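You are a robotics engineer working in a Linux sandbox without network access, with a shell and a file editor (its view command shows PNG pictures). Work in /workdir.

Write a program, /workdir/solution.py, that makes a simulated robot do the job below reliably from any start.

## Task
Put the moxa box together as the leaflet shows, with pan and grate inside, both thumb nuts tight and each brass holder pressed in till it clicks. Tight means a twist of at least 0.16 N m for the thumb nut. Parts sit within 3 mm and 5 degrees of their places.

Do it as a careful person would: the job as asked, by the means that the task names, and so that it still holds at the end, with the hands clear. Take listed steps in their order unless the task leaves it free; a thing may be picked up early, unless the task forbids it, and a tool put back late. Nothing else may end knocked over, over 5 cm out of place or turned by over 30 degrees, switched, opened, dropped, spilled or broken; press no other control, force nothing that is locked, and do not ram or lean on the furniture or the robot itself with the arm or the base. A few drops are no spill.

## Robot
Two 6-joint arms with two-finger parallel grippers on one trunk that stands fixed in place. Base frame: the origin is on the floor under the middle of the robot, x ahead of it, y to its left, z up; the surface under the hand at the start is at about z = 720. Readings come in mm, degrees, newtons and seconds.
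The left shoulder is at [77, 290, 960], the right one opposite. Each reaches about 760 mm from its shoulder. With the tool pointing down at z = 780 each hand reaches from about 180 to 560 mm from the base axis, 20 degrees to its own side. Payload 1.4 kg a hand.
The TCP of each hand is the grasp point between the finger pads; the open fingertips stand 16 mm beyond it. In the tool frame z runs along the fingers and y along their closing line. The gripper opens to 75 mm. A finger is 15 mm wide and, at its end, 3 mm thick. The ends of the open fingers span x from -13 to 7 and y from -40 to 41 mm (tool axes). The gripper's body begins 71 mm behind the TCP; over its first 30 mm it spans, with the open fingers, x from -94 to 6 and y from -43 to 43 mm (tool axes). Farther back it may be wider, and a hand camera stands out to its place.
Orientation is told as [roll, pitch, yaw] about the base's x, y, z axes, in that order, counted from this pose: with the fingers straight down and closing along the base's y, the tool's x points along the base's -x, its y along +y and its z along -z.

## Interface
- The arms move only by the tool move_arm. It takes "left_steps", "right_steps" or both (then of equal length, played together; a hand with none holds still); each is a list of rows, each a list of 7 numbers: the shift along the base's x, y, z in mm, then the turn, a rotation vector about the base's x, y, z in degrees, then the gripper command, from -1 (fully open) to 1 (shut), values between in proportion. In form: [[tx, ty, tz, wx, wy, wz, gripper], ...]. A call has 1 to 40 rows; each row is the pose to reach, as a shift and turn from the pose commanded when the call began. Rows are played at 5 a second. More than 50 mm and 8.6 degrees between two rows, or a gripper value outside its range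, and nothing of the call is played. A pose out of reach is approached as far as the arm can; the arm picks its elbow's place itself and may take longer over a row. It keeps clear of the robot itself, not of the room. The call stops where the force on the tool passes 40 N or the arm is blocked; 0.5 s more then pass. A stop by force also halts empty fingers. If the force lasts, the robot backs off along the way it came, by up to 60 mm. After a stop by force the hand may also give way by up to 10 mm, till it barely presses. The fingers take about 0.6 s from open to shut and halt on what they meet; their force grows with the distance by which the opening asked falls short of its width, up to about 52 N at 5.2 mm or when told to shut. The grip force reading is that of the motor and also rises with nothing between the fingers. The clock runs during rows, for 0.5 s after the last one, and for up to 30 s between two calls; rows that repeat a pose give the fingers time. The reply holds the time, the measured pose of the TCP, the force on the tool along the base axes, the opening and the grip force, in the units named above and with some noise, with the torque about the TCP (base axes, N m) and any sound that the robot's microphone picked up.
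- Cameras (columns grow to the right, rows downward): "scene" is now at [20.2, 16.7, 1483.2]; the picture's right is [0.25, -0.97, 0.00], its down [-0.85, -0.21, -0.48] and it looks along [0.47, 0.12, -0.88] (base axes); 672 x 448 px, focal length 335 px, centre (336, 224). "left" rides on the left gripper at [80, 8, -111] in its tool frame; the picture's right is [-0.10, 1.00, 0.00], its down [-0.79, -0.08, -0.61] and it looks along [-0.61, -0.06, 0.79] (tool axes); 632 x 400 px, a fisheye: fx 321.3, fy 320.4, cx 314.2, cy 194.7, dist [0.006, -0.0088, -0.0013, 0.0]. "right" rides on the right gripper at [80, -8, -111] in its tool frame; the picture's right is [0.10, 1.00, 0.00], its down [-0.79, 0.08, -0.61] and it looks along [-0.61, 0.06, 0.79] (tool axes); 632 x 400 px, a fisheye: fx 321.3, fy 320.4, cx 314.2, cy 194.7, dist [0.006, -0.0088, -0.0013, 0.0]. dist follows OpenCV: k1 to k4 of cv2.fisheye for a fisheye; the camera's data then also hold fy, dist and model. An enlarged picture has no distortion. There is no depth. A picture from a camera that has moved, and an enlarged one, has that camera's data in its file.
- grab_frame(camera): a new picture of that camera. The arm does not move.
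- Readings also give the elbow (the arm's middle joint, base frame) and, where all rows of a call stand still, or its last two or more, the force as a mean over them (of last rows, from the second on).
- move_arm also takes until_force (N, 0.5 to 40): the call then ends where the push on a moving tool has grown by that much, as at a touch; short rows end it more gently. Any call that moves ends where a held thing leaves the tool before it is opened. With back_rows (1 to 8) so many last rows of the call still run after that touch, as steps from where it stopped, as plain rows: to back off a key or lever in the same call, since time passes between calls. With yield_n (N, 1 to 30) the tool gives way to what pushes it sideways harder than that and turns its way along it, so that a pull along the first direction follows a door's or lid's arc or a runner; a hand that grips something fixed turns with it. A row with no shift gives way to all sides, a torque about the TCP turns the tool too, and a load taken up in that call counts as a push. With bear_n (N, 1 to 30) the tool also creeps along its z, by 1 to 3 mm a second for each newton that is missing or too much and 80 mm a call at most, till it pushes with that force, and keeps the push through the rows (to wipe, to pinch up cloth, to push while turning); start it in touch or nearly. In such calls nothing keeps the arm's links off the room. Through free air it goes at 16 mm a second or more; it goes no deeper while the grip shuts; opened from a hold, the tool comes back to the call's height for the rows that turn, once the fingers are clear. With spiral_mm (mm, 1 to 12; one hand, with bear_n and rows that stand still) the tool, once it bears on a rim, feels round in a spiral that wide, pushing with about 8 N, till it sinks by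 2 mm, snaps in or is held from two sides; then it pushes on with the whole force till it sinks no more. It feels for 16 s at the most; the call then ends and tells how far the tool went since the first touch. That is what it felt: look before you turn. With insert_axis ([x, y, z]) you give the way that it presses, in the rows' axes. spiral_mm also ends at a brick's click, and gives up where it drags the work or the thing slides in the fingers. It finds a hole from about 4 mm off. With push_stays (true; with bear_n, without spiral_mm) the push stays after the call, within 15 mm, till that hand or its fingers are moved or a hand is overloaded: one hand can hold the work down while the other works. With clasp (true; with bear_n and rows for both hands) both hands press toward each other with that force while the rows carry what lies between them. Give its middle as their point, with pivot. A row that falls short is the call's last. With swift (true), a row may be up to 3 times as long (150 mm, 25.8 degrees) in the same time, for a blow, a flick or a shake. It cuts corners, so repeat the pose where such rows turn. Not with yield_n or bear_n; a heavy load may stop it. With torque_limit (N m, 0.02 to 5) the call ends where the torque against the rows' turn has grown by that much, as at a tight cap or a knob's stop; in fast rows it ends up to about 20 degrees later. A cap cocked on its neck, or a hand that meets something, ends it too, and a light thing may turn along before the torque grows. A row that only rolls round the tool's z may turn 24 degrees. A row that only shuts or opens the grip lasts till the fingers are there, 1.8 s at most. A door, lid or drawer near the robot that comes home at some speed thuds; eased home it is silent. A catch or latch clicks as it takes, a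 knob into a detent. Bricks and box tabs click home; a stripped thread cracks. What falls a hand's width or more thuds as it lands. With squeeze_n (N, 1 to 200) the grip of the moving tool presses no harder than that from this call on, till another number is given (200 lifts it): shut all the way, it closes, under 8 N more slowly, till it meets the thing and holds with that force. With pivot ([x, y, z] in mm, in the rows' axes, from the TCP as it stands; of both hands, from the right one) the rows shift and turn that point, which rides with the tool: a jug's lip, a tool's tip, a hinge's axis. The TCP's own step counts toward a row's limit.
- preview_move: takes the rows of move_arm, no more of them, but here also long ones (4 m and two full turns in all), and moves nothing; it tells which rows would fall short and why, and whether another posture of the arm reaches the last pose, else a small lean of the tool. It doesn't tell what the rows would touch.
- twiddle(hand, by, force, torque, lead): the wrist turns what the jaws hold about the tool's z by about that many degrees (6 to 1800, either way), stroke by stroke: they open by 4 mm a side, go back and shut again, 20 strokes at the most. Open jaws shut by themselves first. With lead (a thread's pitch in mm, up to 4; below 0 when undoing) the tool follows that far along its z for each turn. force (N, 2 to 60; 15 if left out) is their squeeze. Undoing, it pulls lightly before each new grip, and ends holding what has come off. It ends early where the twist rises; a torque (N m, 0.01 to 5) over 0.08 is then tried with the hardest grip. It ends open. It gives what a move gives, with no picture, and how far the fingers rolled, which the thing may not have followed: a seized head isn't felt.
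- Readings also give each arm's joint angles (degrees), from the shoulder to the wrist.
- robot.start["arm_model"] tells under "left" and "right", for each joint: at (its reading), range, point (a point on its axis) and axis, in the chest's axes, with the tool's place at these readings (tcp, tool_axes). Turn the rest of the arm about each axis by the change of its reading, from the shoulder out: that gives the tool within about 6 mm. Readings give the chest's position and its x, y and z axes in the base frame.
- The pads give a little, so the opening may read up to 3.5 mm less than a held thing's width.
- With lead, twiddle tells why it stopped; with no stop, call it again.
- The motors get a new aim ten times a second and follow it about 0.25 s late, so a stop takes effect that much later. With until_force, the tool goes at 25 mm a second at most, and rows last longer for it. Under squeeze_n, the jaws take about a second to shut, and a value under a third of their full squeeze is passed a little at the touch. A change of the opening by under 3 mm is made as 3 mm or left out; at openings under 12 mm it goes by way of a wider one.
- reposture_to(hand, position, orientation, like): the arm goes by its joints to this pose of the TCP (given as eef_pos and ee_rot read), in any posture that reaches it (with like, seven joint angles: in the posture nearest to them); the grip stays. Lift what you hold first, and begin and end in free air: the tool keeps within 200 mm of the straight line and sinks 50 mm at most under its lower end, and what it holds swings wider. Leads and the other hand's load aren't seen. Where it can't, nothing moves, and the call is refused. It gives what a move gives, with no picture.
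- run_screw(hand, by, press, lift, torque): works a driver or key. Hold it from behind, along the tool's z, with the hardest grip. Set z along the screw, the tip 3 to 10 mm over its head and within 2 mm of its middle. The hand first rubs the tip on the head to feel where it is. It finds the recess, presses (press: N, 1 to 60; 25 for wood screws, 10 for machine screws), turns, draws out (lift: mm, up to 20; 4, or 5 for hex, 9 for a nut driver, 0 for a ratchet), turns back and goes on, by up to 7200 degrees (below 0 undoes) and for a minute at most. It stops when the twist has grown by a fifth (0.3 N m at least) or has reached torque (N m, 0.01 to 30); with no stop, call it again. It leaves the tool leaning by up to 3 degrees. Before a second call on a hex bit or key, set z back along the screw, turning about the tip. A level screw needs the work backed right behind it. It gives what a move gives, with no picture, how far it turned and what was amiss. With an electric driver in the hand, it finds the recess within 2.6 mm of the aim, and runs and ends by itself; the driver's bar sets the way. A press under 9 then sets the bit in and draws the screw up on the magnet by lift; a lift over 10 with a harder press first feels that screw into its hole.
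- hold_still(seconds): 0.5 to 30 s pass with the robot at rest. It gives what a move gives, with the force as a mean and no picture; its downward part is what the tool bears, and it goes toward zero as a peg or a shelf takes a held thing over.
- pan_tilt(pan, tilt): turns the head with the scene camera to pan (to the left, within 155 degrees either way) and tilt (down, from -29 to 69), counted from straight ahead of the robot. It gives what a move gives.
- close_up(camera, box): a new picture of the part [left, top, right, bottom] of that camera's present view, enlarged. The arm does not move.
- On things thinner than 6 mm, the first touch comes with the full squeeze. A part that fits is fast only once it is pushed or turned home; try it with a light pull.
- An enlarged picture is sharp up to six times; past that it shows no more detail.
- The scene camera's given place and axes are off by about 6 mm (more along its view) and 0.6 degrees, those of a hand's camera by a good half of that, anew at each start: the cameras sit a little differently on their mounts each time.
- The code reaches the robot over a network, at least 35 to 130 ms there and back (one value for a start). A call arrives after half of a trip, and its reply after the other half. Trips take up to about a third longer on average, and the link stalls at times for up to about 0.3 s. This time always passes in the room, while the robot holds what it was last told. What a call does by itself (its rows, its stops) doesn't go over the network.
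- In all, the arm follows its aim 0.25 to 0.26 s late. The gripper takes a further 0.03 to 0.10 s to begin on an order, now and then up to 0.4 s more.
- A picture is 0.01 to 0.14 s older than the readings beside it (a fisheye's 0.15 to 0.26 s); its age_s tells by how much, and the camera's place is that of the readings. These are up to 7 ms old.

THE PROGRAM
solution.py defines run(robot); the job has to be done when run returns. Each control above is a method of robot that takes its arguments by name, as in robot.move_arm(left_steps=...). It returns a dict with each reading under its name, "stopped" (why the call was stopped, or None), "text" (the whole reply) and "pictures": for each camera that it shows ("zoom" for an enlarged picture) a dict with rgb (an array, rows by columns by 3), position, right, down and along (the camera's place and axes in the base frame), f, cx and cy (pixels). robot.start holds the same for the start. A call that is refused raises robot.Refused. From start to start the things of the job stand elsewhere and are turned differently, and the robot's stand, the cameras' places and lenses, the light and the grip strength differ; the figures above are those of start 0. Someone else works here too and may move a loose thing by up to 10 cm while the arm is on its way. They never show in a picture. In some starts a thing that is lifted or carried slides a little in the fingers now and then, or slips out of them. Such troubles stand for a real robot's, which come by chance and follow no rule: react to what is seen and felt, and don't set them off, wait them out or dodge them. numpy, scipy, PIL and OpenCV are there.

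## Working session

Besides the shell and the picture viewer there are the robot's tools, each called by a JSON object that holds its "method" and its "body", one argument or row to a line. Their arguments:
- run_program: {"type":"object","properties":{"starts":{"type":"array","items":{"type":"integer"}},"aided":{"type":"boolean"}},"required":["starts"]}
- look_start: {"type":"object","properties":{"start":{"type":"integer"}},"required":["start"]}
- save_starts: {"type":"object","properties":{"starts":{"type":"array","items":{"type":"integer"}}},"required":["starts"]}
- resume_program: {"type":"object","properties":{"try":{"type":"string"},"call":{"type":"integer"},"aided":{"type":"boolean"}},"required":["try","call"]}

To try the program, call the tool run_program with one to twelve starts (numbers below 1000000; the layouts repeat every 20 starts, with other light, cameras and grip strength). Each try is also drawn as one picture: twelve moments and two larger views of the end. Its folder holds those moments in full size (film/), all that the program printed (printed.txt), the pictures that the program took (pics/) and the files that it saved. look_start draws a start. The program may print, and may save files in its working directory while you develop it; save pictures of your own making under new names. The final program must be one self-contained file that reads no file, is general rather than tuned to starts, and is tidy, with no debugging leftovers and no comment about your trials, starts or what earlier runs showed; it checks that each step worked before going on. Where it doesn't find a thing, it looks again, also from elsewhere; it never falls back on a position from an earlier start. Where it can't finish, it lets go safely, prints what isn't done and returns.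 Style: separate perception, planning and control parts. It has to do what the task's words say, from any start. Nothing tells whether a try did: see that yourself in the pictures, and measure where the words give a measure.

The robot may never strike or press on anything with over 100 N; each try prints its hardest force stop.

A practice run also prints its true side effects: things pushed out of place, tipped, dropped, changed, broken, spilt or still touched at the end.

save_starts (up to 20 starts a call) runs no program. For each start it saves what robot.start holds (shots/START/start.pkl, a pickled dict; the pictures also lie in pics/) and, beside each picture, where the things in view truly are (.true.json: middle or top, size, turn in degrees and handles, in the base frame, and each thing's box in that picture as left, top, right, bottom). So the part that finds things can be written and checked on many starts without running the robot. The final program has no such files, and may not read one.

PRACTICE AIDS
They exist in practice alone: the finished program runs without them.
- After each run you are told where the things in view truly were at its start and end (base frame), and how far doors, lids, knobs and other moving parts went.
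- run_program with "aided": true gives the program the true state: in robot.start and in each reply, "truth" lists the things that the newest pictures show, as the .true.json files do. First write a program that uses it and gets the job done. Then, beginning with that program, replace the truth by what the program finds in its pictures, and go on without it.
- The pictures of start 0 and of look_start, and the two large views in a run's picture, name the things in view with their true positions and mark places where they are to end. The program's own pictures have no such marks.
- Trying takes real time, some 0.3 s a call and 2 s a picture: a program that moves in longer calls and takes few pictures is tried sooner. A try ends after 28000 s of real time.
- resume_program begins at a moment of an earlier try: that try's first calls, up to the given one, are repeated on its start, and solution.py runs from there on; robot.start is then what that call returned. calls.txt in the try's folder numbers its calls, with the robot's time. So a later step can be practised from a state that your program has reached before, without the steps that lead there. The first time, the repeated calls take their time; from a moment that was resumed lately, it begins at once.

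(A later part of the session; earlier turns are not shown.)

```bash
cd /workdir && cat src/00_head.py src/10_geometry.py src/20_kit.py src/25_robot.py
```

```text
"""Puts the moxa box together: pan, grate, lid, two thumb nuts, four brass holders, four sticks.

Lengths are in mm, forces in N and angles in radians, unless a name or comment says degrees.
The parts of this file, in order: geometry, the kit, perception, planning, control, the job.
"""
import functools
import itertools
from dataclasses import dataclass, replace

import cv2
import numpy as np
from scipy.optimize import linprog
from scipy.spatial.transform import Rotation


# ======================================================================================
# Geometry
# ======================================================================================

rad, deg, norm, inv = np.radians, np.degrees, np.linalg.norm, np.linalg.inv
UP = np.array([0.0, 0.0, 1.0])


def unit(v):
    return v / np.maximum(norm(v, axis=-1, keepdims=True), 1e-9)


def rot_x(a):
    c, s = np.cos(a), np.sin(a)
    return np.array([[1, 0, 0], [0, c, -s], [0, s, c]])


def rot_y(a):
    c, s = np.cos(a), np.sin(a)
    return np.array([[c, 0, s], [0, 1, 0], [-s, 0, c]])


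def rot_z(a):
    c, s = np.cos(a), np.sin(a)
    return np.array([[c, -s, 0], [s, c, 0], [0, 0, 1]])


def rot_of(vector):
    return cv2.Rodrigues(np.asarray(vector, float))[0]


def rot_vector(R):
    return Rotation.from_matrix(R).as_rotvec()


def rot_between(a, b):
    """The smallest rotation that takes the direction a to the direction b."""
    axis = np.cross(a, b)
    return rot_of(unit(axis) * np.arctan2(norm(axis), a @ b))


def angle_between(a, b):
    return np.arctan2(norm(np.cross(a, b)), a @ b)


def wrap(angle, period=2 * np.pi):
    return (angle + period / 2) % period - period / 2


def pose(R=None, at=(0, 0, 0)):
    T = np.eye(4)
    if R is not None:
        T[:3, :3] = R
    T[:3, 3] = at
    return T


def apply(T, points):
    return np.asarray(points, float) @ T[:3, :3].T + T[:3, 3]


def shifted(T, by):
    return pose(T[:3, :3], T[:3, 3] + by)


def turned(T, R, about):
    """The pose T turned by R about a point."""
    return pose(R @ T[:3, :3], about + R @ (T[:3, 3] - about))


def moved(T, step, about):
    """The pose T after a step: a shift, and a rotation vector about a point."""
    return shifted(turned(T, rot_of(step[3:]), about), step[:3])


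def step_between(A, B, about):
    """The step about a point that takes the pose A to the pose B."""
    D = B @ inv(A)
    return np.r_[apply(D, about) - about, rot_vector(D[:3, :3])]


def between(A, B, t):
    return moved(A, t * step_between(A, B, A[:3, 3]), A[:3, 3])


def heading(v):
    return np.arctan2(v[1], v[0])


def spread(length, spacing, least=1):
    """Fractions that lie evenly along a length."""
    n = max(least, int(length / spacing))
    return (np.arange(n) + 0.5) / n


def line(a, b, spacing):
    """Points along a straight edge, and its direction at each."""
    t = spread(norm(b - a), spacing)[:, None]
    return a + t * (b - a), np.tile(unit(b - a), (len(t), 1))


def stacked(groups):
    """Joins tuples of arrays, column by column."""
    return [np.concatenate(column) for column in zip(*groups)]


class Rect:
    """A rectangular outline in a plane."""

    def __init__(self, size_x, size_y, x=0.0, y=0.0):
        self.half = np.array([size_x, size_y]) / 2
        self.centre = np.array([x, y], float)
        self.reach = norm(self.half)

    def distance(self, xy):
        d = np.abs(xy - self.centre) - self.half
        return norm(np.maximum(d, 0), axis=-1) + np.minimum(d.max(-1), 0)

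    def normal(self, xy):
        p = xy - self.centre
        return np.sign(p) * np.eye(2)[(np.abs(p) - self.half).argmax(-1)]

    def span(self, origin, rays):
        """Where rays enter and leave the outline."""
        a = (self.centre - self.half - origin) / rays
        b = (self.centre + self.half - origin) / rays
        return np.minimum(a, b).max(-1), np.maximum(a, b).min(-1)

    def uprights(self, eye):
        """Where a solid with this outline shows upright edges."""
        return self.centre + self.half * np.array([[1, 1], [-1, 1], [-1, -1], [1, -1]])

    def rim(self, spacing):
        """Points along the outline, and its direction at each."""
        corners = self.uprights(None)
        return stacked(line(a, b, spacing) for a, b in zip(corners, np.roll(corners, -1, 0)))


class Disc:
    """A round outline in a plane."""

    def __init__(self, diameter, x=0.0, y=0.0):
        self.reach = diameter / 2
        self.centre = np.array([x, y], float)

    def distance(self, xy):
        return norm(xy - self.centre, axis=-1) - self.reach

    def normal(self, xy):
        return unit(xy - self.centre)

    def span(self, origin, rays):
        p = origin - self.centre
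        a, b = (rays * rays).sum(-1), rays @ p
        square = b * b - a * (p @ p - self.reach ** 2)
        root = np.sqrt(np.maximum(square, 0))
        return np.where(square > 0, (-b - root) / a, np.inf), np.where(square > 0, (-b + root) / a, -np.inf)

    def uprights(self, eye):
        to_eye = eye - self.centre
        if norm(to_eye) <= self.reach:
            return np.zeros((0, 2))
        a = heading(to_eye) + np.array([-1, 1]) * np.arccos(self.reach / norm(to_eye))
        return self.centre + self.reach * np.c_[np.cos(a), np.sin(a)]

    def rim(self, spacing):
        a = 2 * np.pi * spread(2 * np.pi * self.reach, spacing, least=10)
        return self.centre + self.reach * np.c_[np.cos(a), np.sin(a)], np.c_[-np.sin(a), np.cos(a)]


def raised(xy, z):
    return np.c_[xy, np.broadcast_to(z, len(xy))]


def slab_distance(side, z, low, high):
    """The distance from an upright solid, given the distance from its outline."""
    end = np.maximum(low - z, z - high)
    return np.hypot(np.maximum(side, 0), np.maximum(end, 0)) + np.minimum(np.maximum(side, end), 0)


@dataclass(eq=False)
class Prism:
    """An outline drawn up from low to high, with holes right through it."""
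    outline: object
    low: float
    high: float
    finish: tuple
    holes: tuple = ()
    sharp: bool = True          # whether its edges are exact enough to measure by

    def distance(self, points):
        side = self.outline.distance(points[..., :2])
        for hole in self.holes:
            side = np.maximum(side, -hole.distance(points[..., :2]))
        return slab_distance(side, points[..., 2], self.low, self.high)

    def hit(self, origin, rays):
        """How far each ray goes till it meets the solid, and the normal and finish there."""
        a, b = (self.low - origin[2]) / rays[:, 2], (self.high - origin[2]) / rays[:, 2]
        enter, leave = self.outline.span(origin[:2], rays[:, :2])
        near, far = np.maximum(np.minimum(a, b), enter), np.minimum(np.maximum(a, b), leave)
        met = np.flatnonzero((near < far) & (near > 0))
        depth, normals = np.full(len(rays), np.inf), np.zeros((len(rays), 3))
        if len(met):
            rays, near, far, side = rays[met], near[met], far[met], near[met] == enter[met]
            facing = np.outer(-np.sign(rays[:, 2]) * ~side, UP)
            facing[side, :2] = self.outline.normal(origin[:2] + near[side, None] * rays[side, :2])
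            for hole in self.holes:
                enter, leave = hole.span(origin[:2], rays[:, :2])
                inside = (enter <= near) & (near <= leave)
                near = np.where(inside, leave, near)
                facing[inside] = raised(-hole.normal(origin[:2] + near[inside, None] * rays[inside, :2]), 0)
            depth[met], normals[met] = np.where(near < far, near, np.inf), facing
        return depth, normals, np.broadcast_to(self.finish, (len(depth), 4))

    def edges(self, eye, spacing):
        """Points on all edges that may show from the eye, and the edge's direction at each."""
        for outline in (self.outline, *self.holes):
            xy, direction = outline.rim(spacing)
            yield raised(xy, self.low), raised(direction, 0)
            yield raised(xy, self.high), raised(direction, 0)
            for corner in outline.uprights(eye[:2]):
                yield line(np.r_[corner, self.low], np.r_[corner, self.high], spacing)

    def skin(self, spacing):
        xy = self.outline.rim(spacing)[0]
        return np.vstack([raised(xy, self.low), raised(xy, self.high)])


class Lathe:
    """A turned solid. Its profile lists (radius, z, finish up to the next point): out, up and back in."""
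    sharp = True

    def __init__(self, profile, x=0.0, y=0.0):
        self.corners = np.array([p[:2] for p in profile], float)
        self.finishes = np.array([p[2] for p in profile[:-1]], float)
        self.starts, self.runs = self.corners[:-1], np.diff(self.corners, axis=0)
        self.normals = unit(self.runs[:, ::-1] * [1, -1])
        self.levels = (self.normals * self.starts).sum(1)
        self.low, self.high = self.corners[:, 1].min(), self.corners[:, 1].max()
        self.outline = Disc(2 * self.corners[:, 0].max(), x, y)
        self.origin = np.array([x, y, 0.0])
        self.drums = [(max(a[0], b[0]), a[1], b[1]) for a, b in zip(self.corners, self.corners[1:]) if b[1] > a[1]]

    def distance(self, points):
        """The distance from the solid with its bore filled."""
        r = norm(points[..., :2] - self.origin[:2], axis=-1)
        return np.min([slab_distance(r - radius, points[..., 2], *ends) for radius, *ends in self.drums], axis=0)

    def hit(self, origin, rays):
        o, (nr, nz) = origin - self.origin, self.normals.T
        rest, climb = self.levels - nz * o[2], nz * rays[:, 2:]
        a = nr ** 2 * (rays[:, :2] ** 2).sum(1, keepdims=True) - climb ** 2
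        b = nr ** 2 * (rays[:, :2] @ o[:2])[:, None] + climb * rest
        root = np.sqrt(np.maximum(b * b - a * (nr ** 2 * (o[:2] @ o[:2]) - rest ** 2), 0))
        t = np.stack([-b - root, -b + root], 1) / a[:, None]
        x, y, z = (o[k] + t * rays[:, k, None, None] for k in range(3))
        dr, dz = np.hypot(x, y) - self.starts[:, 0], z - self.starts[:, 1]
        share = (dr * self.runs[:, 0] + dz * self.runs[:, 1]) / (self.runs ** 2).sum(1)
        t = np.where((np.abs(dr * nr + dz * nz) < 1e-3) & (np.abs(share - 0.5) <= 0.5) & (t > 0), t, np.inf).min(1)
        depth, face = t.min(1), t.argmin(1)
        outward = unit(o[:2] + np.minimum(depth, 1e4)[:, None] * rays[:, :2])
        return depth, np.c_[outward * nr[face, None], nz[face]], self.finishes[face]

    def edges(self, eye, spacing):
        for r, z in self.corners[self.corners[:, 0] > 0]:
            xy, direction = Disc(2 * r).rim(spacing)
            yield self.origin + raised(xy, z), raised(direction, 0)
        eye = eye - self.origin
        for start, run, (nr, nz), level in zip(self.starts, self.runs, self.normals, self.levels):
            if abs(level - nz * eye[2]) < nr * norm(eye[:2]):
                for a in heading(eye) + np.array([-1, 1]) * np.arccos((level - nz * eye[2]) / nr / norm(eye[:2])):
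                    yield line(*(self.origin + rot_z(a) @ [r, 0, z] for r, z in (start, start + run)), spacing)

    def skin(self, spacing):
        return self.origin + np.vstack([raised(Disc(2 * r).rim(spacing)[0], z) for r, low, high in self.drums
                                        for z in np.linspace(low, high, 2 + int((high - low) / spacing))])


class Shape:
    """A rigid thing made of solids; its z is up and its origin under its middle."""

    def __init__(self, name, *solids):
        self.name, self.solids = name, solids
        low, self.height = min(s.low for s in solids), max(s.high for s in solids)
        self.middle = UP * (low + self.height) / 2
        self.radius = max(norm(s.outline.centre) + s.outline.reach for s in solids)
        self.reach = np.hypot(self.radius, (self.height - low) / 2)
        self.round = all(isinstance(s, Lathe) for s in solids)
        self.skin = np.vstack([s.skin(max(6.0, self.radius / 12)) for s in solids])


@dataclass(eq=False)
class Body:
    """A shape at a pose."""
    shape: Shape
    pose: np.ndarray

    @property
    def middle(self):
        return apply(self.pose, self.shape.middle)

    @property
    def axis(self):
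        return self.pose[:3, 2]

    @property
    def tilt(self):
        return angle_between(self.axis, UP)

    @property
    def skin(self):
        return apply(self.pose, self.shape.skin)

    def at(self, T):
        return Body(self.shape, T)

    def distance(self, points):
        local = (points - self.pose[:3, 3]) @ self.pose[:3, :3]
        return np.min([s.distance(local) for s in self.shape.solids], axis=0)


def cast(bodies, eye, rays, favoured=0):
    """What unit rays from the eye meet: depth, shaded finish and the body's index (-1: nothing).

    The first few bodies may be favoured: they still show where they have sunk a little into the rest.
    """
    depth, look, index = np.full(len(rays), np.inf), np.zeros((len(rays), 4)), np.full(len(rays), -1)
    for i, body in enumerate(bodies):
        to_middle = body.middle - eye
        near = np.flatnonzero(to_middle @ to_middle - (rays @ to_middle) ** 2 < body.shape.reach ** 2)
        if not len(near):
            continue
        R = body.pose[:3, :3]
        origin, local = (eye - body.pose[:3, 3]) @ R, rays[near] @ R + 1e-12
        for solid in body.shape.solids:
            t, normals, finishes = solid.hit(origin, local)
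            t = t + 3.0 * (0 < favoured <= i)
            first = t < depth[near]
            k = near[first]
            depth[k], index[k], look[k] = t[first], i, finishes[first]
            look[k, :3] *= 0.62 + 0.38 * np.maximum(normals[first] @ R[2], -0.5)[:, None]
    return depth, look, index


# ======================================================================================
# The kit: what each thing looks like, and where it belongs
# ======================================================================================

# A finish is red, green, blue and gloss; a glossy face may look brighter or darker than its colour.
WOOD, BEECH, WALNUT = (240, 190, 108, 0), (232, 186, 132, 0), (115, 68, 48, 0)
GREEN, WHITE, BLACK, FLUTED = (148, 163, 135, 0), (232, 227, 216, 0), (60, 57, 57, 0), (34, 33, 33, 0)
PAPER, BAND, HERB = (255, 250, 228, 0), (50, 115, 70, 0), (160, 148, 95, 0)
STEEL, BRASS = (205, 201, 192, 0.7), (200, 146, 30, 0.45)

HOLES = [(33, -40), (33, 40), (-33, 40), (-33, -40)]        # for the holders, from the box's middle; far ones first
STUDS = [(0, -79), (0, 79)]


def peg(diameter, low, high, finish, x=0.0, y=0.0):
    return Lathe([(diameter / 2, low, finish), (diameter / 2, high, finish), (0, high, None)], x, y)


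def plain(finish, *profile):
    return Lathe([(r, z, finish) for r, z in profile])


BOOTH = Shape("booth", Prism(Rect(1400, 1290), -30, 0, WHITE, sharp=False),
              *[Prism(Rect(1400, 20, 0, y), -30, 900, WHITE, sharp=False) for y in (-650, 650)])
BOARD = Shape("board", Prism(Rect(320, 860), 0, 14, GREEN))
CLEATS = Shape("cleats", *[Prism(Rect(10, 144, x, 0), 0, 8, BEECH) for x in (-69.5, 69.5)],
               *[Prism(Rect(92, 10, 0, y), 0, 8, BEECH) for y in (-95.5, 95.5)])
STAND = Shape("stand", Prism(Disc(37), 0, 18, BEECH, (Disc(21),)))
BOX = Shape("box", Prism(Rect(128, 180), 0, 8, WOOD, (Rect(76, 104),)),
            Prism(Rect(128, 180), 8, 28, WOOD, (Rect(92, 120),)),
            Prism(Rect(128, 180), 28, 60, WOOD, (Rect(108, 136),)),
            *[peg(6, 60, 82, STEEL, *xy) for xy in STUDS])
PAN = Shape("pan", Prism(Rect(90, 118), 0, 4, STEEL, (Rect(80, 108),)), Prism(Rect(80, 108), 0, 2, STEEL),
            peg(16, 2, 18, STEEL))
GRATE = Shape("grate", Prism(Rect(106, 134), 0, 4, BLACK), peg(16, 4, 18, BLACK))
LID = Shape("lid", Prism(Rect(128, 180), 0, 10, WOOD, (*[Disc(25.5, *xy) for xy in HOLES],
                                                       *[Disc(8, *xy) for xy in STUDS])), peg(22, 10, 36, WALNUT))
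NUT = Shape("thumb nut", Lathe([(0, 0, BLACK), (12.2, 0, FLUTED), (12.4, 15.7, FLUTED), (10.5, 18, BLACK),
                                (0, 18, None)]))
HOLDER = Shape("brass holder", plain(BRASS, (9.5, 0), (10.5, 0), (12, 2), (12, 18), (15.5, 18), (15.5, 31),
                                     (14.5, 32), (11.5, 32), (9.5, 27), (9.5, 0)))
STICK = Shape("moxa stick", Lathe([(0, 0, HERB), (8, 0, HERB), (9, 1.3, PAPER), (9, 15.3, BAND), (9, 20.5, PAPER),
                                   (9, 69.5, BAND), (9, 74.7, PAPER), (9, 88.7, HERB), (8, 90, HERB), (0, 90, None)]))

PLATES = (PAN, GRATE, LID)
COUNTS = {PAN: 1, GRATE: 1, LID: 1, NUT: 2, HOLDER: 4, STICK: 4}
WEIGHTS = {PAN: 0.5, GRATE: 0.9, LID: 1.5, NUT: 0.1, HOLDER: 0.7, STICK: 0.1}
SURE, CONFIRMED = 0.65, 2.0     # how well a part was seen: clearly from afar, and from close by


@dataclass(eq=False)
class Seat:
    """The place of one part: on the box, or on the part that fills another seat."""
    shape: Shape
    place: tuple
    depth: float                # how far over its place the part is when it first meets the seat
    host: "Seat" = None
    part: Body = None
    done: bool = False          # a nut has also to be tight, and a holder to have clicked

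    @property
    def proud(self):
        """How far over its place the part stops when it is only set in."""
        return {NUT: 6.0, HOLDER: 1.0}.get(self.shape, 0.0)

    @property
    def hover(self):
        """How far above its place the part is held for a look at both."""
        return self.depth + (42 if self.shape is PAN else 14)


class Scene:
    """The work board with what is fixed to it, the parts that are seated, and those that lie about."""

    def __init__(self, board_pose):
        self.pose = board_pose
        self.booth = Body(BOOTH, board_pose)
        self.board = Body(BOARD, board_pose)
        self.box = Body(BOX, board_pose @ pose(at=(80, 0, 14)))
        self.stands = [Body(STAND, board_pose @ pose(at=(-10, -205 - 63 * i, 14))) for i in range(4)]
        self.fixtures = [self.board, Body(CLEATS, self.box.pose), self.box, *self.stands]
        self.loose = {}             # each part, and how well it was seen
        self.phantoms = []          # what passed for a part from afar, but not from close by
        lid = Seat(LID, (0, 0, 60), 22)
        holders = [Seat(HOLDER, (*xy, -8), 18, lid) for xy in HOLES]
        self.seats = [Seat(PAN, (0, 0, 8), 20), Seat(GRATE, (0, 0, 28), 32), lid,
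                      *[Seat(NUT, (*xy, 70), 12) for xy in STUDS], *holders,
                      *[Seat(STICK, (0, 0, 2), 30, holder) for holder in holders]]

    @property
    def seated(self):
        return [seat.part for seat in self.seats if seat.part]

    def bodies(self, *but):
        return [b for b in (self.booth, *self.fixtures, *self.seated, *self.loose) if b not in but]

    def host(self, seat):
        return seat.host.part if seat.host else self.box

    def goal(self, seat):
        return Body(seat.shape, self.host(seat).pose @ pose(at=seat.place))

    def missing(self, shape):
        return COUNTS[shape] - sum(body.shape is shape for body in self.bodies())

    def stand_of(self, body):
        """The stand that a stick is in, or None."""
        return next((stand for stand in self.stands if body.distance(stand.middle) < 0), None)

    def note(self, body, match):
        """Adds a loose part, unless all of its kind are known, or its place is taken or has deceived before."""
        deceived = sum(b.shape is body.shape and norm(b.middle - body.middle) < 15 for b in self.phantoms)
        if self.missing(body.shape) and self.has_room(body) and deceived < (3 if match > SURE else 1):
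            self.loose[body] = match
        return body in self.loose

    def has_room(self, body, *but):
        return all(other.distance(body.middle) > 2 and np.mean(other.distance(body.skin) < -3) < 0.25
                   for other in self.bodies(*but))

    def heights(self, points, *but):
        """The height of the topmost surface under or over each point."""
        eye = points.mean(0) + 1e5 * UP
        rays = unit(points - eye)
        return np.maximum(eye[2] + cast(self.bodies(*but), eye, rays)[0] * rays[:, 2], self.pose[2, 3])


# ======================================================================================
# The robot's own shape
# ======================================================================================

DOWN = np.diag([-1.0, 1.0, -1.0])       # the tool's axes when it points straight down
OPEN = 75.0

# A finger's outline as its camera sees it: x, distance from the pad, z (tool axes).
FINGER_OUTLINE = np.array([(7, 20, -43), (7, 7.8, -14), (7, 3, 13), (6.2, 2.4, 16), (5.2, 0.3, 16), (-4.4, 0, 14),
                           (-10.4, 0, 8), (-16.6, 0, 1), (-24.6, 0.5, -8), (-40.7, 1.6, -26)])
# A finger's sections: z, the x of its back, its thickness.
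FINGER_SECTIONS = [(16, -4, 3), (12, -7, 3.5), (8, -11, 4), (3, -15, 5), (-3, -20, 6), (-10, -27, 7), (-18, -34, 10),
                   (-27, -43, 14), (-37, -58, 18), (-48, -88, 23), (-60, -88, 24), (-71, -88, 24)]


def aimed(azimuth, lean):
    """The tool's axes when it leans from straight down toward an azimuth, with its camera trailing."""
    return rot_z(azimuth) @ rot_y(-lean) @ DOWN


def finger(points, width, side):
    return (np.asarray(points, float) + [0, width / 2, 0]) * [1, side, 1]


@functools.cache
def hand_balls(width):
    """Balls that cover the hand, with a margin that grows toward the wrist: centres (tool axes) and radii."""
    rings = []
    for z, back, thickness in FINGER_SECTIONS:
        xy = Rect(7 - back, thickness, (7 + back) / 2, thickness / 2).rim(3.0 + 0.15 * (16 - z))[0]
        xy = np.vstack([xy, [(x, y) for x in (7, back) for y in (0, thickness)]])
        rings += [(finger(raised(xy, z), width, side), np.full(len(xy), 0.06 * (16 - z))) for side in (-1, 1)]
    body = [(x, y, -86, 19) for x in range(-80, -7, 18) for y in (-32, -11, 11, 32)]
    camera = [(80, 0, -111, 24), *[(x, 0, -111, 9) for x in range(10, 70, 10)]]
    wrist = [(-44, 0, z, 46) for z in (-120, -145, -170)]
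    rest = np.array(body + camera + wrist, float)
    return stacked([*rings, (rest[:, :3], rest[:, 3])])


class Linkage:
    """An arm as it is drawn. Its joints: swing, shoulder, elbow, wrist pitch, wrist yaw, roll."""
    LOW, HIGH = rad([[-148, -88, 2, -72, -88, -118], [148, 118, 165, 88, 88, 118]])
    STIFFNESS = np.array([80, 80, 80, 10, 10, 10]) * 1e3        # N mm to the radian
    OFFSET, UPPER, FORE, WRIST, HAND = 20.0, 264.0, np.array([245.0, 0, 60]), 74.0, np.array([44, 0, 166.3])
    LOWER, KINK = norm(FORE), np.arctan2(FORE[2], FORE[0])
    FLANGE = rot_y(np.pi / 2)
    DECK = Prism(Rect(344, 900), 0, 851, BLACK)

    def __init__(self, side):
        self.outward = 1 if side == "left" else -1
        self.base = np.array([60.0, 300 * self.outward, 960])
        self.foot = Prism(Disc(125, *self.base[:2]), 0, 1020, BLACK)

    def frames(self, q):
        """A point on each joint's axis, the axes, and the tool's pose."""
        swing = rot_z(q[0])
        shoulder = self.base + swing[:, 0] * self.OFFSET
        elbow = shoulder + swing @ rot_y(q[1])[:, 2] * self.UPPER
        wrist = elbow + swing @ rot_y(q[1] + q[2] - np.pi / 2) @ self.FORE
        pitch = swing @ rot_y(q[1] + q[2] + q[3] - np.pi / 2)
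        knuckle = wrist + pitch[:, 0] * self.WRIST
        R = pitch @ rot_z(q[4]) @ rot_x(q[5]) @ self.FLANGE
        return (np.array([self.base, shoulder, elbow, wrist, knuckle, knuckle]),
                np.array([UP, swing[:, 1], swing[:, 1], swing[:, 1], pitch[:, 2], R[:, 2]]),
                pose(R, knuckle + R @ self.HAND))

    def tool(self, q):
        return self.frames(q)[2]

    def jacobian(self, q, point):
        """The step about a point on the tool that each joint makes."""
        points, axes, _ = self.frames(q)
        return np.r_[np.cross(axes, point - points).T, axes.T]

    def loads(self, q):
        """Roughly, the torque of the arm's own weight on the shoulder, elbow and wrist joints, in N m."""
        points, axes, T = self.frames(q)
        ends = np.vstack([points[1:], T[:3, 3]])
        middles, weights = (ends[1:] + ends[:-1]) / 2, np.array([13, 10, 4, 4, 8]) * 1e-3
        moments = np.array([weights[j:] @ (middles[j:] - points[j + 1]) for j in range(4)])
        return moments[:, 0] * axes[1:5, 1] - moments[:, 1] * axes[1:5, 0]

    def solve(self, T):
        """The joints for a tool pose, or None where it is out of reach."""
        R = T[:3, :3]
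        p = T[:3, 3] - R @ self.HAND - self.base
        swing = heading(p)
        z = R[:, 2] @ rot_z(swing)
        pitch, yaw = np.arctan2(-z[2], z[0]), np.arcsin(np.clip(z[1], -1, 1))
        rolled = (rot_z(swing) @ rot_y(pitch) @ rot_z(yaw)).T @ R @ self.FLANGE.T
        out, up = np.hypot(p[0], p[1]) - self.OFFSET - self.WRIST * np.cos(pitch), p[2] + self.WRIST * np.sin(pitch)
        cosine = (out ** 2 + up ** 2 - self.UPPER ** 2 - self.LOWER ** 2) / (2 * self.UPPER * self.LOWER)
        if abs(cosine) > 1:
            return None
        bend = np.arccos(cosine)
        shoulder = np.arctan2(out, up) - np.arctan2(self.LOWER * np.sin(bend), self.UPPER + self.LOWER * cosine)
        elbow = bend + self.KINK
        return np.array([swing, shoulder, elbow, wrap(pitch - shoulder - elbow + np.pi / 2), yaw,
                         np.arctan2(rolled[2, 1], rolled[1, 1])])

    def room(self, q):
        """How far the hand is from what the robot keeps it out of: its deck, and the foot of the arm."""
        centres, radii = hand_balls(OPEN)
        points = apply(self.tool(q), centres[-34:])
        return (np.minimum(self.DECK.distance(points), self.foot.distance(points)) - radii[-34:]).min()

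    def slack(self, q):
        """How far the joints are from the nearest stop, or the elbow from being nearly straight."""
        if q is None:
            return -np.pi
        return min((q - self.LOW).min(), (self.HIGH - q).min(), q[2] - self.KINK - rad(14))
```

```bash
cd /workdir && cat src/45_inspect.py src/50_planning.py
```

```text
# ======================================================================================
# Perception: a close look with a hand's camera
# ======================================================================================

def close_views(camera, whole, *bodies):
    """The view that shows some bodies best: an enlarged one where they are small enough."""
    points = np.vstack([body.skin for body in bodies])
    fits = np.ptp(whole.project(points), axis=0).max() < 0.6 * whole.size[1]
    return [camera.zoom(whole, points, 3)] if fits else [whole]


def find_again(scene, camera, whole, body):
    """A loose part as it shows from close by, or None where it isn't about where it was."""
    views = close_views(camera, whole, body)
    rivals = []
    if body.shape not in PLATES and not scene.stand_of(body):
        rivals = guesses(scene, body.shape, whole.eye, apply(body.pose, mark_of(body.shape)), None, body)
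    others = scene.bodies(body)
    seen = [identify(scene, views, group, body) for group in ([body], rivals) if group and not scene.stand_of(body)]
    if len(seen) == 2 and seen[1][0] > seen[0][0] + 0.05:
        body = seen[1][1]
    elif seen:
        body = seen[0][1]
    shaky = 5 if body.shape in PLATES and body.tilt > 0.03 else 0.3
    fit = fit_body(views, body, others, resting_doubt(body, 3) + spreads([0, 0, 0.8], [shaky, shaky, 0]), 5)
    return body.at(fit.pose) if fit.match > 0.35 and fit.count > 20 else None


def see_seated(scene, camera, whole, body):
    """A part that was left in a seat as it shows, or None."""
    fit = fit_body(close_views(camera, whole, body), body, scene.bodies(body), spreads([1, 1, 3], 1.5), 6)
    return body.at(fit.pose) if fit.match > 0.4 and fit.count > 15 else None


def see_held(scene, camera, views, slip):
    """The part in a hand as it shows, or None; it may have slid by about so many mm and degrees."""
    arm = camera.arm
    part, R = arm.load, arm.tool[:3, :3]
    pads = np.eye(6)
    pads[:3, :3] = pads[3:, 3:] = R
    pads[:3, 3:] = np.cross(R.T, part.middle - apply(arm.tool, (0, 0, 9))).T
    doubt = pads @ spreads([slip, 0.4, slip], [0.7, 2 * slip, 0.7]) @ pads.T
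    doubt[3:, 3:] += np.outer(part.axis, part.axis) * rad(slip) ** 2
    fit = fit_body(views, part, scene.bodies(), doubt, 2.5 * slip + 0.03 * part.shape.radius, 4)
    return part.at(fit.pose) if fit.match > 0.4 and fit.count > 20 else None


# ======================================================================================
# Planning: grips
# ======================================================================================

@dataclass(frozen=True)
class Handle:
    """A round stretch of a part that the pads can bear on, in heights above the end that is down."""
    width: float
    low: float
    high: float
    tips: tuple                 # how far down the fingertips may go
    squeeze: float = 200        # no limit
    flipped: bool = False       # whether the part's top is the end that is down


HANDLES = {PAN: [Handle(16, 2, 18, (6,))], GRATE: [Handle(16, 4, 18, (7,))], LID: [Handle(22, 10, 36, (15,))],
           NUT: [Handle(24.6, 0, 16, (3.5,)), Handle(24.6, 2, 18, (3.5,), flipped=True)],
           HOLDER: [Handle(31, 18, 32, (20.5, 15)), Handle(24, 14, 31, (17,), flipped=True)],
           STICK: [Handle(18, 0, 90, (62,), 12), Handle(18, 0, 90, (62,), 12, flipped=True)]}
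PAD_POINTS = [(-1, 0, 9), (1, 0, 13)]       # where a part's axis may cross the pads (tool axes)
APPROACH_GAP, RELEASE_GAP = 6.0, 4.0        # between an open finger and the part
SPINS = rad(np.arange(0, 360, 15))


@dataclass(eq=False)
class Grip:
    """A way to hold a part."""
    handle: Handle
    hold: np.ndarray            # the part's pose in the tool's axes
    lean: float                 # between the fingers and the part's axis, in degrees
    cost: float

    def tool(self, part, spin=0.0):
        """The tool's pose at a part, turned about the part's axis."""
        return part.pose @ pose(rot_z(spin)) @ inv(self.hold)

    def spin_of(self, part, T):
        """The spin that brings the tool nearest to a pose."""
        R = part.pose[:3, :3].T @ T[:3, :3] @ self.hold[:3, :3]
        return np.arctan2(R[1, 0] - R[0, 1], R[0, 0] + R[1, 1])


def end_over_end(shape):
    return pose(rot_y(np.pi), UP * shape.height)


@functools.cache
def grips(shape):
    """The grips that have the fingers on either side of a part's axis, with enough of it on the pads."""
    found = []
    for handle, pad, lean in itertools.product(HANDLES[shape], PAD_POINTS, range(-65, 71, 5)):
        R = aimed(0, rad(lean))
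        end_up = end_over_end(shape) if handle.flipped else np.eye(4)
        for tips in handle.tips:
            drop = -((np.array([(7, 0, 16), (-5, 0, 16)]) - pad) @ R[2]).min()
            T = pose(R, UP * (tips + drop) - R @ pad)
            x, _, z = apply(inv(T), np.outer(np.arange(handle.low, handle.high, 0.5), UP)).T
            bearing = 0.5 * np.sum((x < 6) & (z < 15) & (z > -5) & (x > z - 19.5))
            if bearing >= 4:
                found.append(Grip(handle, inv(end_up @ T), lean, 0.12 * max(0, 10 - bearing) + 0.012 * abs(lean - 25)))
    return found


# ======================================================================================
# Planning: room and reach
# ======================================================================================

def gaps(points, radii, bodies):
    """How near some balls come to each body that is anywhere near them."""
    middle = points.mean(0)
    reach = norm(points - middle, axis=1).max() + np.max(radii) + 30
    return np.array([np.min(body.distance(points) - radii) for body in bodies if body.distance(middle) < reach] + [99])


def hand_gaps(T, width, bodies):
    centres, radii = hand_balls(round(width))
    return gaps(apply(T, centres), radii, bodies)


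def crowding(T, width, bodies):
    """The cost of how near the hand comes to things."""
    room = hand_gaps(T, width, bodies)
    return np.inf if room.min() < 1.2 else 0.1 * np.maximum(8 - room, 0).sum()


def strain(arm, T, rise):
    """The cost of an arm's posture at a tool pose, which it has to leave by rising."""
    q = arm.model.rough_joints(T)
    slack = arm.linkage.slack(q)
    if slack > rad(2):
        risen = arm.model.rough_joints(shifted(T, UP * rise))
        slack = min(slack, arm.linkage.slack(risen) + rad(4))
    if slack <= rad(2) or T[0, 3] < 400 and min(arm.linkage.room(q), arm.linkage.room(risen)) < 8:
        return np.inf
    return 3 * max(0, 1 - slack / rad(25)) ** 2 + 0.25 * (q[4] ** 2 + q[5] ** 2 / 2)


def cheapest(options, further_cost):
    """The best of (cost, choice) pairs, where a further cost is slow to work out; or (inf, None)."""
    best = (np.inf, None)
    for cost, choice in sorted(options, key=lambda option: option[0]):
        if cost >= best[0]:
            break
        best = min(best, (cost + further_cost(choice), choice), key=lambda option: option[0])
    return best


@dataclass(eq=False)
class Stop:
    """A pose of the hand at which it takes or leaves a part."""
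    tool: np.ndarray
    cost: float
    width: float
    obstacles: list

    def crowding(self):
        return crowding(self.tool, self.width, self.obstacles)


def stops(arm, grip, part, spins, gap, rise, obstacles):
    """The poses in reach at which the hand has a part in a grip, by the index of their spin."""
    tools = [grip.tool(part, spin) for spin in spins]
    costs = [strain(arm, T, rise) if T[2, 2] < -0.3 else np.inf for T in tools]
    return {k: Stop(T, cost, grip.handle.width + 2 * gap, [part, *obstacles])
            for k, (T, cost) in enumerate(zip(tools, costs)) if cost < np.inf}


def pick_stops(scene, arm, grip, part):
    levelled_y = part.at(pose(rot_z(heading(part.axis)) @ rot_y(part.tilt), part.pose[:3, 3]))
    return stops(arm, grip, levelled_y if part.shape.round else part, SPINS, APPROACH_GAP, 50, scene.bodies(part))


def seat_stops(scene, arm, grip, seat, spins, *but):
    goal = scene.goal(seat)
    if grip.handle.flipped:
        goal = goal.at(goal.pose @ end_over_end(goal.shape))
    return stops(arm, grip, goal, spins, RELEASE_GAP, seat.hover, scene.bodies(*but))


# ======================================================================================
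# Planning: which arm takes a part, how, and where to
# ======================================================================================

SHARED = np.array([400.0, 30, TABLE_HEIGHT])        # both arms reach round here with ease


@dataclass(eq=False)
class Transfer:
    """An arm takes a part to a seat or, with no seat, to where it is easier to take."""
    arm: "Arm"
    part: Body
    grip: Grip
    pick: Stop
    drop: Stop
    seat: Seat = None

    def crowding(self):
        return self.pick.crowding if self.pick.crowding == np.inf else self.pick.crowding + self.drop.crowding


def transfers(scene, arms, part, drops_of, seat=None):
    """All pairs of a pick and a drop, with their costs; a plate has to keep its heading or turn half round."""
    for arm, grip in itertools.product(arms, grips(part.shape)):
        picks = pick_stops(scene, arm, grip, part)
        for (k, drop), (i, pick) in itertools.product(drops_of(arm, grip) if picks else [], picks.items()):
            if part.shape.round or (i - k) % (len(SPINS) // 2) == 0:
                yield grip.cost + pick.cost + 1.5 * drop.cost, Transfer(arm, part, grip, pick, drop, seat)


def to_seat(scene, arms, part, seat):
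    """The best transfer that brings a part to a seat in one go, with its cost."""
    def drops_of(arm, grip):
        usable = grip.lean >= 10 and (part.shape is STICK or not grip.handle.flipped)
        return seat_stops(scene, arm, grip, seat, SPINS, part).items() if usable else []

    return cheapest(transfers(scene, arms, part, drops_of, seat), Transfer.crowding)


def free_spots(scene, part):
    """The part as it would stand on free places of the board: where both arms reach, and near each."""
    others = scene.bodies(part, scene.booth, scene.board)
    spots = [part.at(scene.pose @ pose(at=(x, y, 14))) for x in (-120, -90, -60) for y in range(-390, 391, 30)]
    free = [spot for spot in spots if scene.board.distance(spot.skin * [1, 1, 0] + UP * spot.pose[2, 3]).max() < 5
            and gaps(spot.skin, 0, others).min() > (20 if part.shape in PLATES else 35)]
    anchors = SHARED + [(0, 0, 0), (0, 70, 0), (-100, -270, 0), (-100, 230, 0)] if free else []
    return list(dict.fromkeys(min(free, key=lambda spot: norm(spot.middle - anchor)) for anchor in anchors))


def righting_cost(scene, arms, part):
    """How hard it is to take a lying part so that it can then be stood up."""
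    steep = [grip for grip in grips(part.shape) if grip.lean in (-45, 55) and not grip.handle.flipped]
    return min((stop.cost + stop.crowding + (grip.lean < 0) for arm, grip in itertools.product(arms, steep)
                for stop in stops(arm, grip, part, [0.0, np.pi], APPROACH_GAP, 50, scene.bodies()).values()), default=6)


def to_board(scene, arms, part):
    """The best transfer that sets a part down on the board, as near to upright as the hand can turn it."""
    spots, others = free_spots(scene, part), scene.bodies(part)
    tilts = {0: 0, 9: 0.3, 18: 0.9, 81: 3, 95: 3.2, 108: 3.5, 180: 7} | ({27: 1.3} if part.shape is NUT else {})

    @functools.cache
    def laid(spot, azimuth, tilt):
        R = rot_z(rad(azimuth)) @ rot_y(rad(tilt))
        return rested(scene, part.at(pose(R, spot.middle - R @ part.shape.middle)), part)

    @functools.cache
    def what_follows(spot, azimuth, tilt):
        if 45 < abs(tilt) < 135:
            return min(righting_cost(scene, arms, laid(spot, azimuth, np.sign(tilt) * 85)), 6)
        return norm(spot.middle - SHARED) / 150

    def tilted_drops(arm, grip):
        for tilt in [sign * tilt for tilt in tilts for sign in (1, -1)[:1 + (0 < tilt < 180)]]:
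            lean = wrap(grip.lean - tilt + 180 * grip.handle.flipped, 360)
            for spot, azimuth in itertools.product(spots, range(0, 360, 30)) if -36 < lean < 46 else []:
                for stop in stops(arm, grip, laid(spot, azimuth, tilt), [0.0], RELEASE_GAP, 50, others).values():
                    stop.cost += tilts[abs(tilt)] + what_follows(spot, azimuth, tilt)
                    yield 0, stop

    def flat_drops(arm, grip):
        return [item for spot in spots for item in stops(arm, grip, spot, SPINS, RELEASE_GAP, 50, others).items()]

    return cheapest(transfers(scene, arms, part, tilted_drops if part.shape.round else flat_drops), Transfer.crowding)


def to_stand(scene, arms, stick):
    """The best transfer that brings a stick to the empty stand that is handiest, and handier than its own."""
    for stand in sorted(scene.stands, key=lambda stand: -stand.middle[1]):
        if stand is scene.stand_of(stick):
            break
        if all(scene.stand_of(other) is not stand for other in scene.loose):
            cost, way = to_seat(scene, arms, stick, Seat(STICK, apply(inv(scene.box.pose), stand.pose[:3, 3]), 18))
            if way:
                return cost, way
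    return np.inf, None


def next_transfer(scene, arms, seat):
    """What to do next to fill a seat, or None where no part can be taken."""
    def awkwardness(part):
        return 4 * (scene.loose[part] < SURE) + round(part.tilt / 1.2) + norm(part.middle - arms[0].linkage.base) / 500

    for part in sorted((part for part in scene.loose if part.shape is seat.shape), key=awkwardness):
        _, direct = to_seat(scene, arms, part, seat)
        if direct and direct.grip.cost + direct.pick.cost + direct.pick.crowding < 3:
            return direct
        at_ease = part.shape.round and part.tilt < 0.2 and norm((part.middle - SHARED)[:2]) < 100
        _, detour = (0, None) if direct and at_ease else (to_stand if part.shape is STICK else to_board)(scene, arms, part)
        if direct and (not detour or detour.pick.cost + detour.pick.crowding > direct.pick.cost + direct.pick.crowding - 1.5):
            return direct
        if detour:
            return detour
    return None


def to_finish(scene, arms, seat):
    """The best way to take hold of a part that is in its seat, or None."""
    options = [(grip.cost + stop.cost, Transfer(arm, seat.part, grip, stop, stop, seat))
               for arm, grip in itertools.product(arms, grips(seat.shape)) if grip.lean >= 10 and not grip.handle.flipped
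               for stop in pick_stops(scene, arm, grip, seat.part).values()]
    return cheapest(options, Transfer.crowding)[1]


def to_turn(scene, arms, seat):
    """The hold on a nut from which the hand can turn it farthest, clockwise, and that angle; or (None, 0)."""
    nut, pace = scene.goal(seat), rad(7.5)
    nut, spins, best = nut.at(shifted(nut.pose, UP * 1.5)), np.arange(np.pi, -np.pi, -pace), (0, None, 0)
    for arm, grip in itertools.product(arms, grips(NUT)):
        if 15 <= grip.lean <= 45 and not grip.handle.flipped:
            found = stops(arm, grip, nut, spins, APPROACH_GAP, 50, scene.bodies(seat.part))
            free = [k for k, stop in found.items() if stop.cost < 2.3 and stop.crowding < 2.5]
            run = max(np.split(free, np.flatnonzero(np.diff(free) > 1) + 1), key=len)
            run = run[max(0, len(run) - 21) // 2:][:21]
            merit = len(run) - 8 * grip.cost
            if len(run) > 4 and merit > best[0]:
                best = (merit, Transfer(arm, nut, grip, found[run[0]], found[run[-1]], seat), pace * (len(run) - 1))
    return best[1:]


# ======================================================================================
# Planning: paths
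# ======================================================================================

def ramp(arm, a, b, speed=1.0):
    """Joint rows from a to b that start and end gently; speed is a share of the fastest."""
    probes = [arm.linkage.tool(a + t * (b - a)) for t in np.linspace(0, 1, 7)]
    steps = np.array([step_between(A, B, A[:3, 3]) for A, B in zip(probes, probes[1:])])
    rows = 6 * max(norm(steps[:, :3], axis=1).max() / 45, norm(steps[:, 3:], axis=1).max() / rad(8)) / speed
    pace = np.ones(int(np.ceil(rows)) + 1)
    pace[[0, -1]] = 0.5
    return [a + t * (b - a) for t in np.cumsum(pace) / pace.sum()]


def room_at(arm, q, width, bodies):
    """How far the hand, and what it holds, are from the nearest thing."""
    T = arm.model.tool(q)
    room = min(hand_gaps(T, width, bodies).min(), arm.linkage.room(q) + 20)
    return min(room, gaps(apply(T, arm.held.skin), 0, bodies).min()) if arm.held else room


def lifted(arm, q, height):
    """The joints with the tool raised to a height, and drawn in where the arm's reach ends."""
    T = arm.model.tool(q)
    inward = unit((arm.linkage.base - T[:3, 3]) * [1, 1, 0])
    for back in range(0, 121, 15):
        raised_q = arm.model.joints(shifted(T, UP * max(height - T[2, 3], 0) + back * inward))
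        if arm.linkage.slack(raised_q) > rad(-4):
            return raised_q
    return q


def route(arm, goal, width, bodies):
    """The corners of the lowest clear path to some joints, or of the clearest."""
    start, best = arm.joints, (-np.inf, None)
    wanted = min(22, *(room_at(arm, q, width, bodies) - 3 for q in (start, goal)))
    lowest = min(arm.model.tool(q)[2, 3] for q in (start, goal))
    for height in lowest + np.arange(0, 280, 30):
        corners = [start, lifted(arm, start, height), lifted(arm, goal, height), goal]
        room = np.inf
        for leg, (a, b) in enumerate(zip(corners, corners[1:])):
            for t in spread(norm(b - a), 0.04):
                needed = wanted if leg != 1 else min(22, wanted + 100 * norm(b - a) * min(t, 1 - t))
                room = min(room, room_at(arm, a + t * (b - a), width, bodies) - needed)
        best = max(best, (room, corners[1:]), key=lambda option: option[0])
        if room >= 0:
            break
    return best[1]


def run_up(arm, q, bodies):
    """From how far off each joint sets out for the last stretch, so that it comes from one side."""
    T = arm.linkage.tool(q)
    up = np.linalg.lstsq(arm.linkage.jacobian(q, T[:3, 3]), [0, 0, 12, 0, 0, 0], rcond=None)[0]
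    size = np.clip(abs(up), rad(1.1), rad(8))

    def cost(lead):
        room = room_at(arm, q + lead, arm.width, bodies)
        return norm(arm.linkage.tool(q + lead)[:2, 3] - T[:2, 3]) + 4 * max(0, 10 - room)

    return min((size * [a, *np.where(up[1:4] < 0, -1, 1), b, 1] for a in (1, -1) for b in (1, -1)), key=cost)


def parking(board_y, side):
    """Where a hand waits, out of the other's way and of the head's view."""
    azimuth, y = (20, board_y + 330) if side == "left" else (-10, board_y - 490)
    return pose(aimed(rad(azimuth), rad(10)), (230, y, 1030))


def lookouts(scene, arm):
    """Poses from which a hand's camera sees its side of the table, and past the box."""
    side = arm.linkage.outward
    poses = [pose(aimed(rad(side * azimuth), rad(lean)), apply(scene.pose, (x, side * y - 100 * (side < 0), 230)))
             for x, y, azimuth, lean in ((-60, 250, 0, 35), (-110, 40, -15, 20), (90, 170, -25, 50), (90, 50, -10, 45))]
    return [T for T in poses if strain(arm, T, 0) < np.inf]


def tips_clear(T, part):
    """How far the hand has to rise from a pose for its fingertips to be over a part."""
    near = part.skin[norm((part.skin - T[:3, 3])[:, :2], axis=1) < 35]
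    return near[:, 2].max() + 3 - apply(T, [(7, 0, 16), (-5, 0, 16)])[:, 2].min()
```

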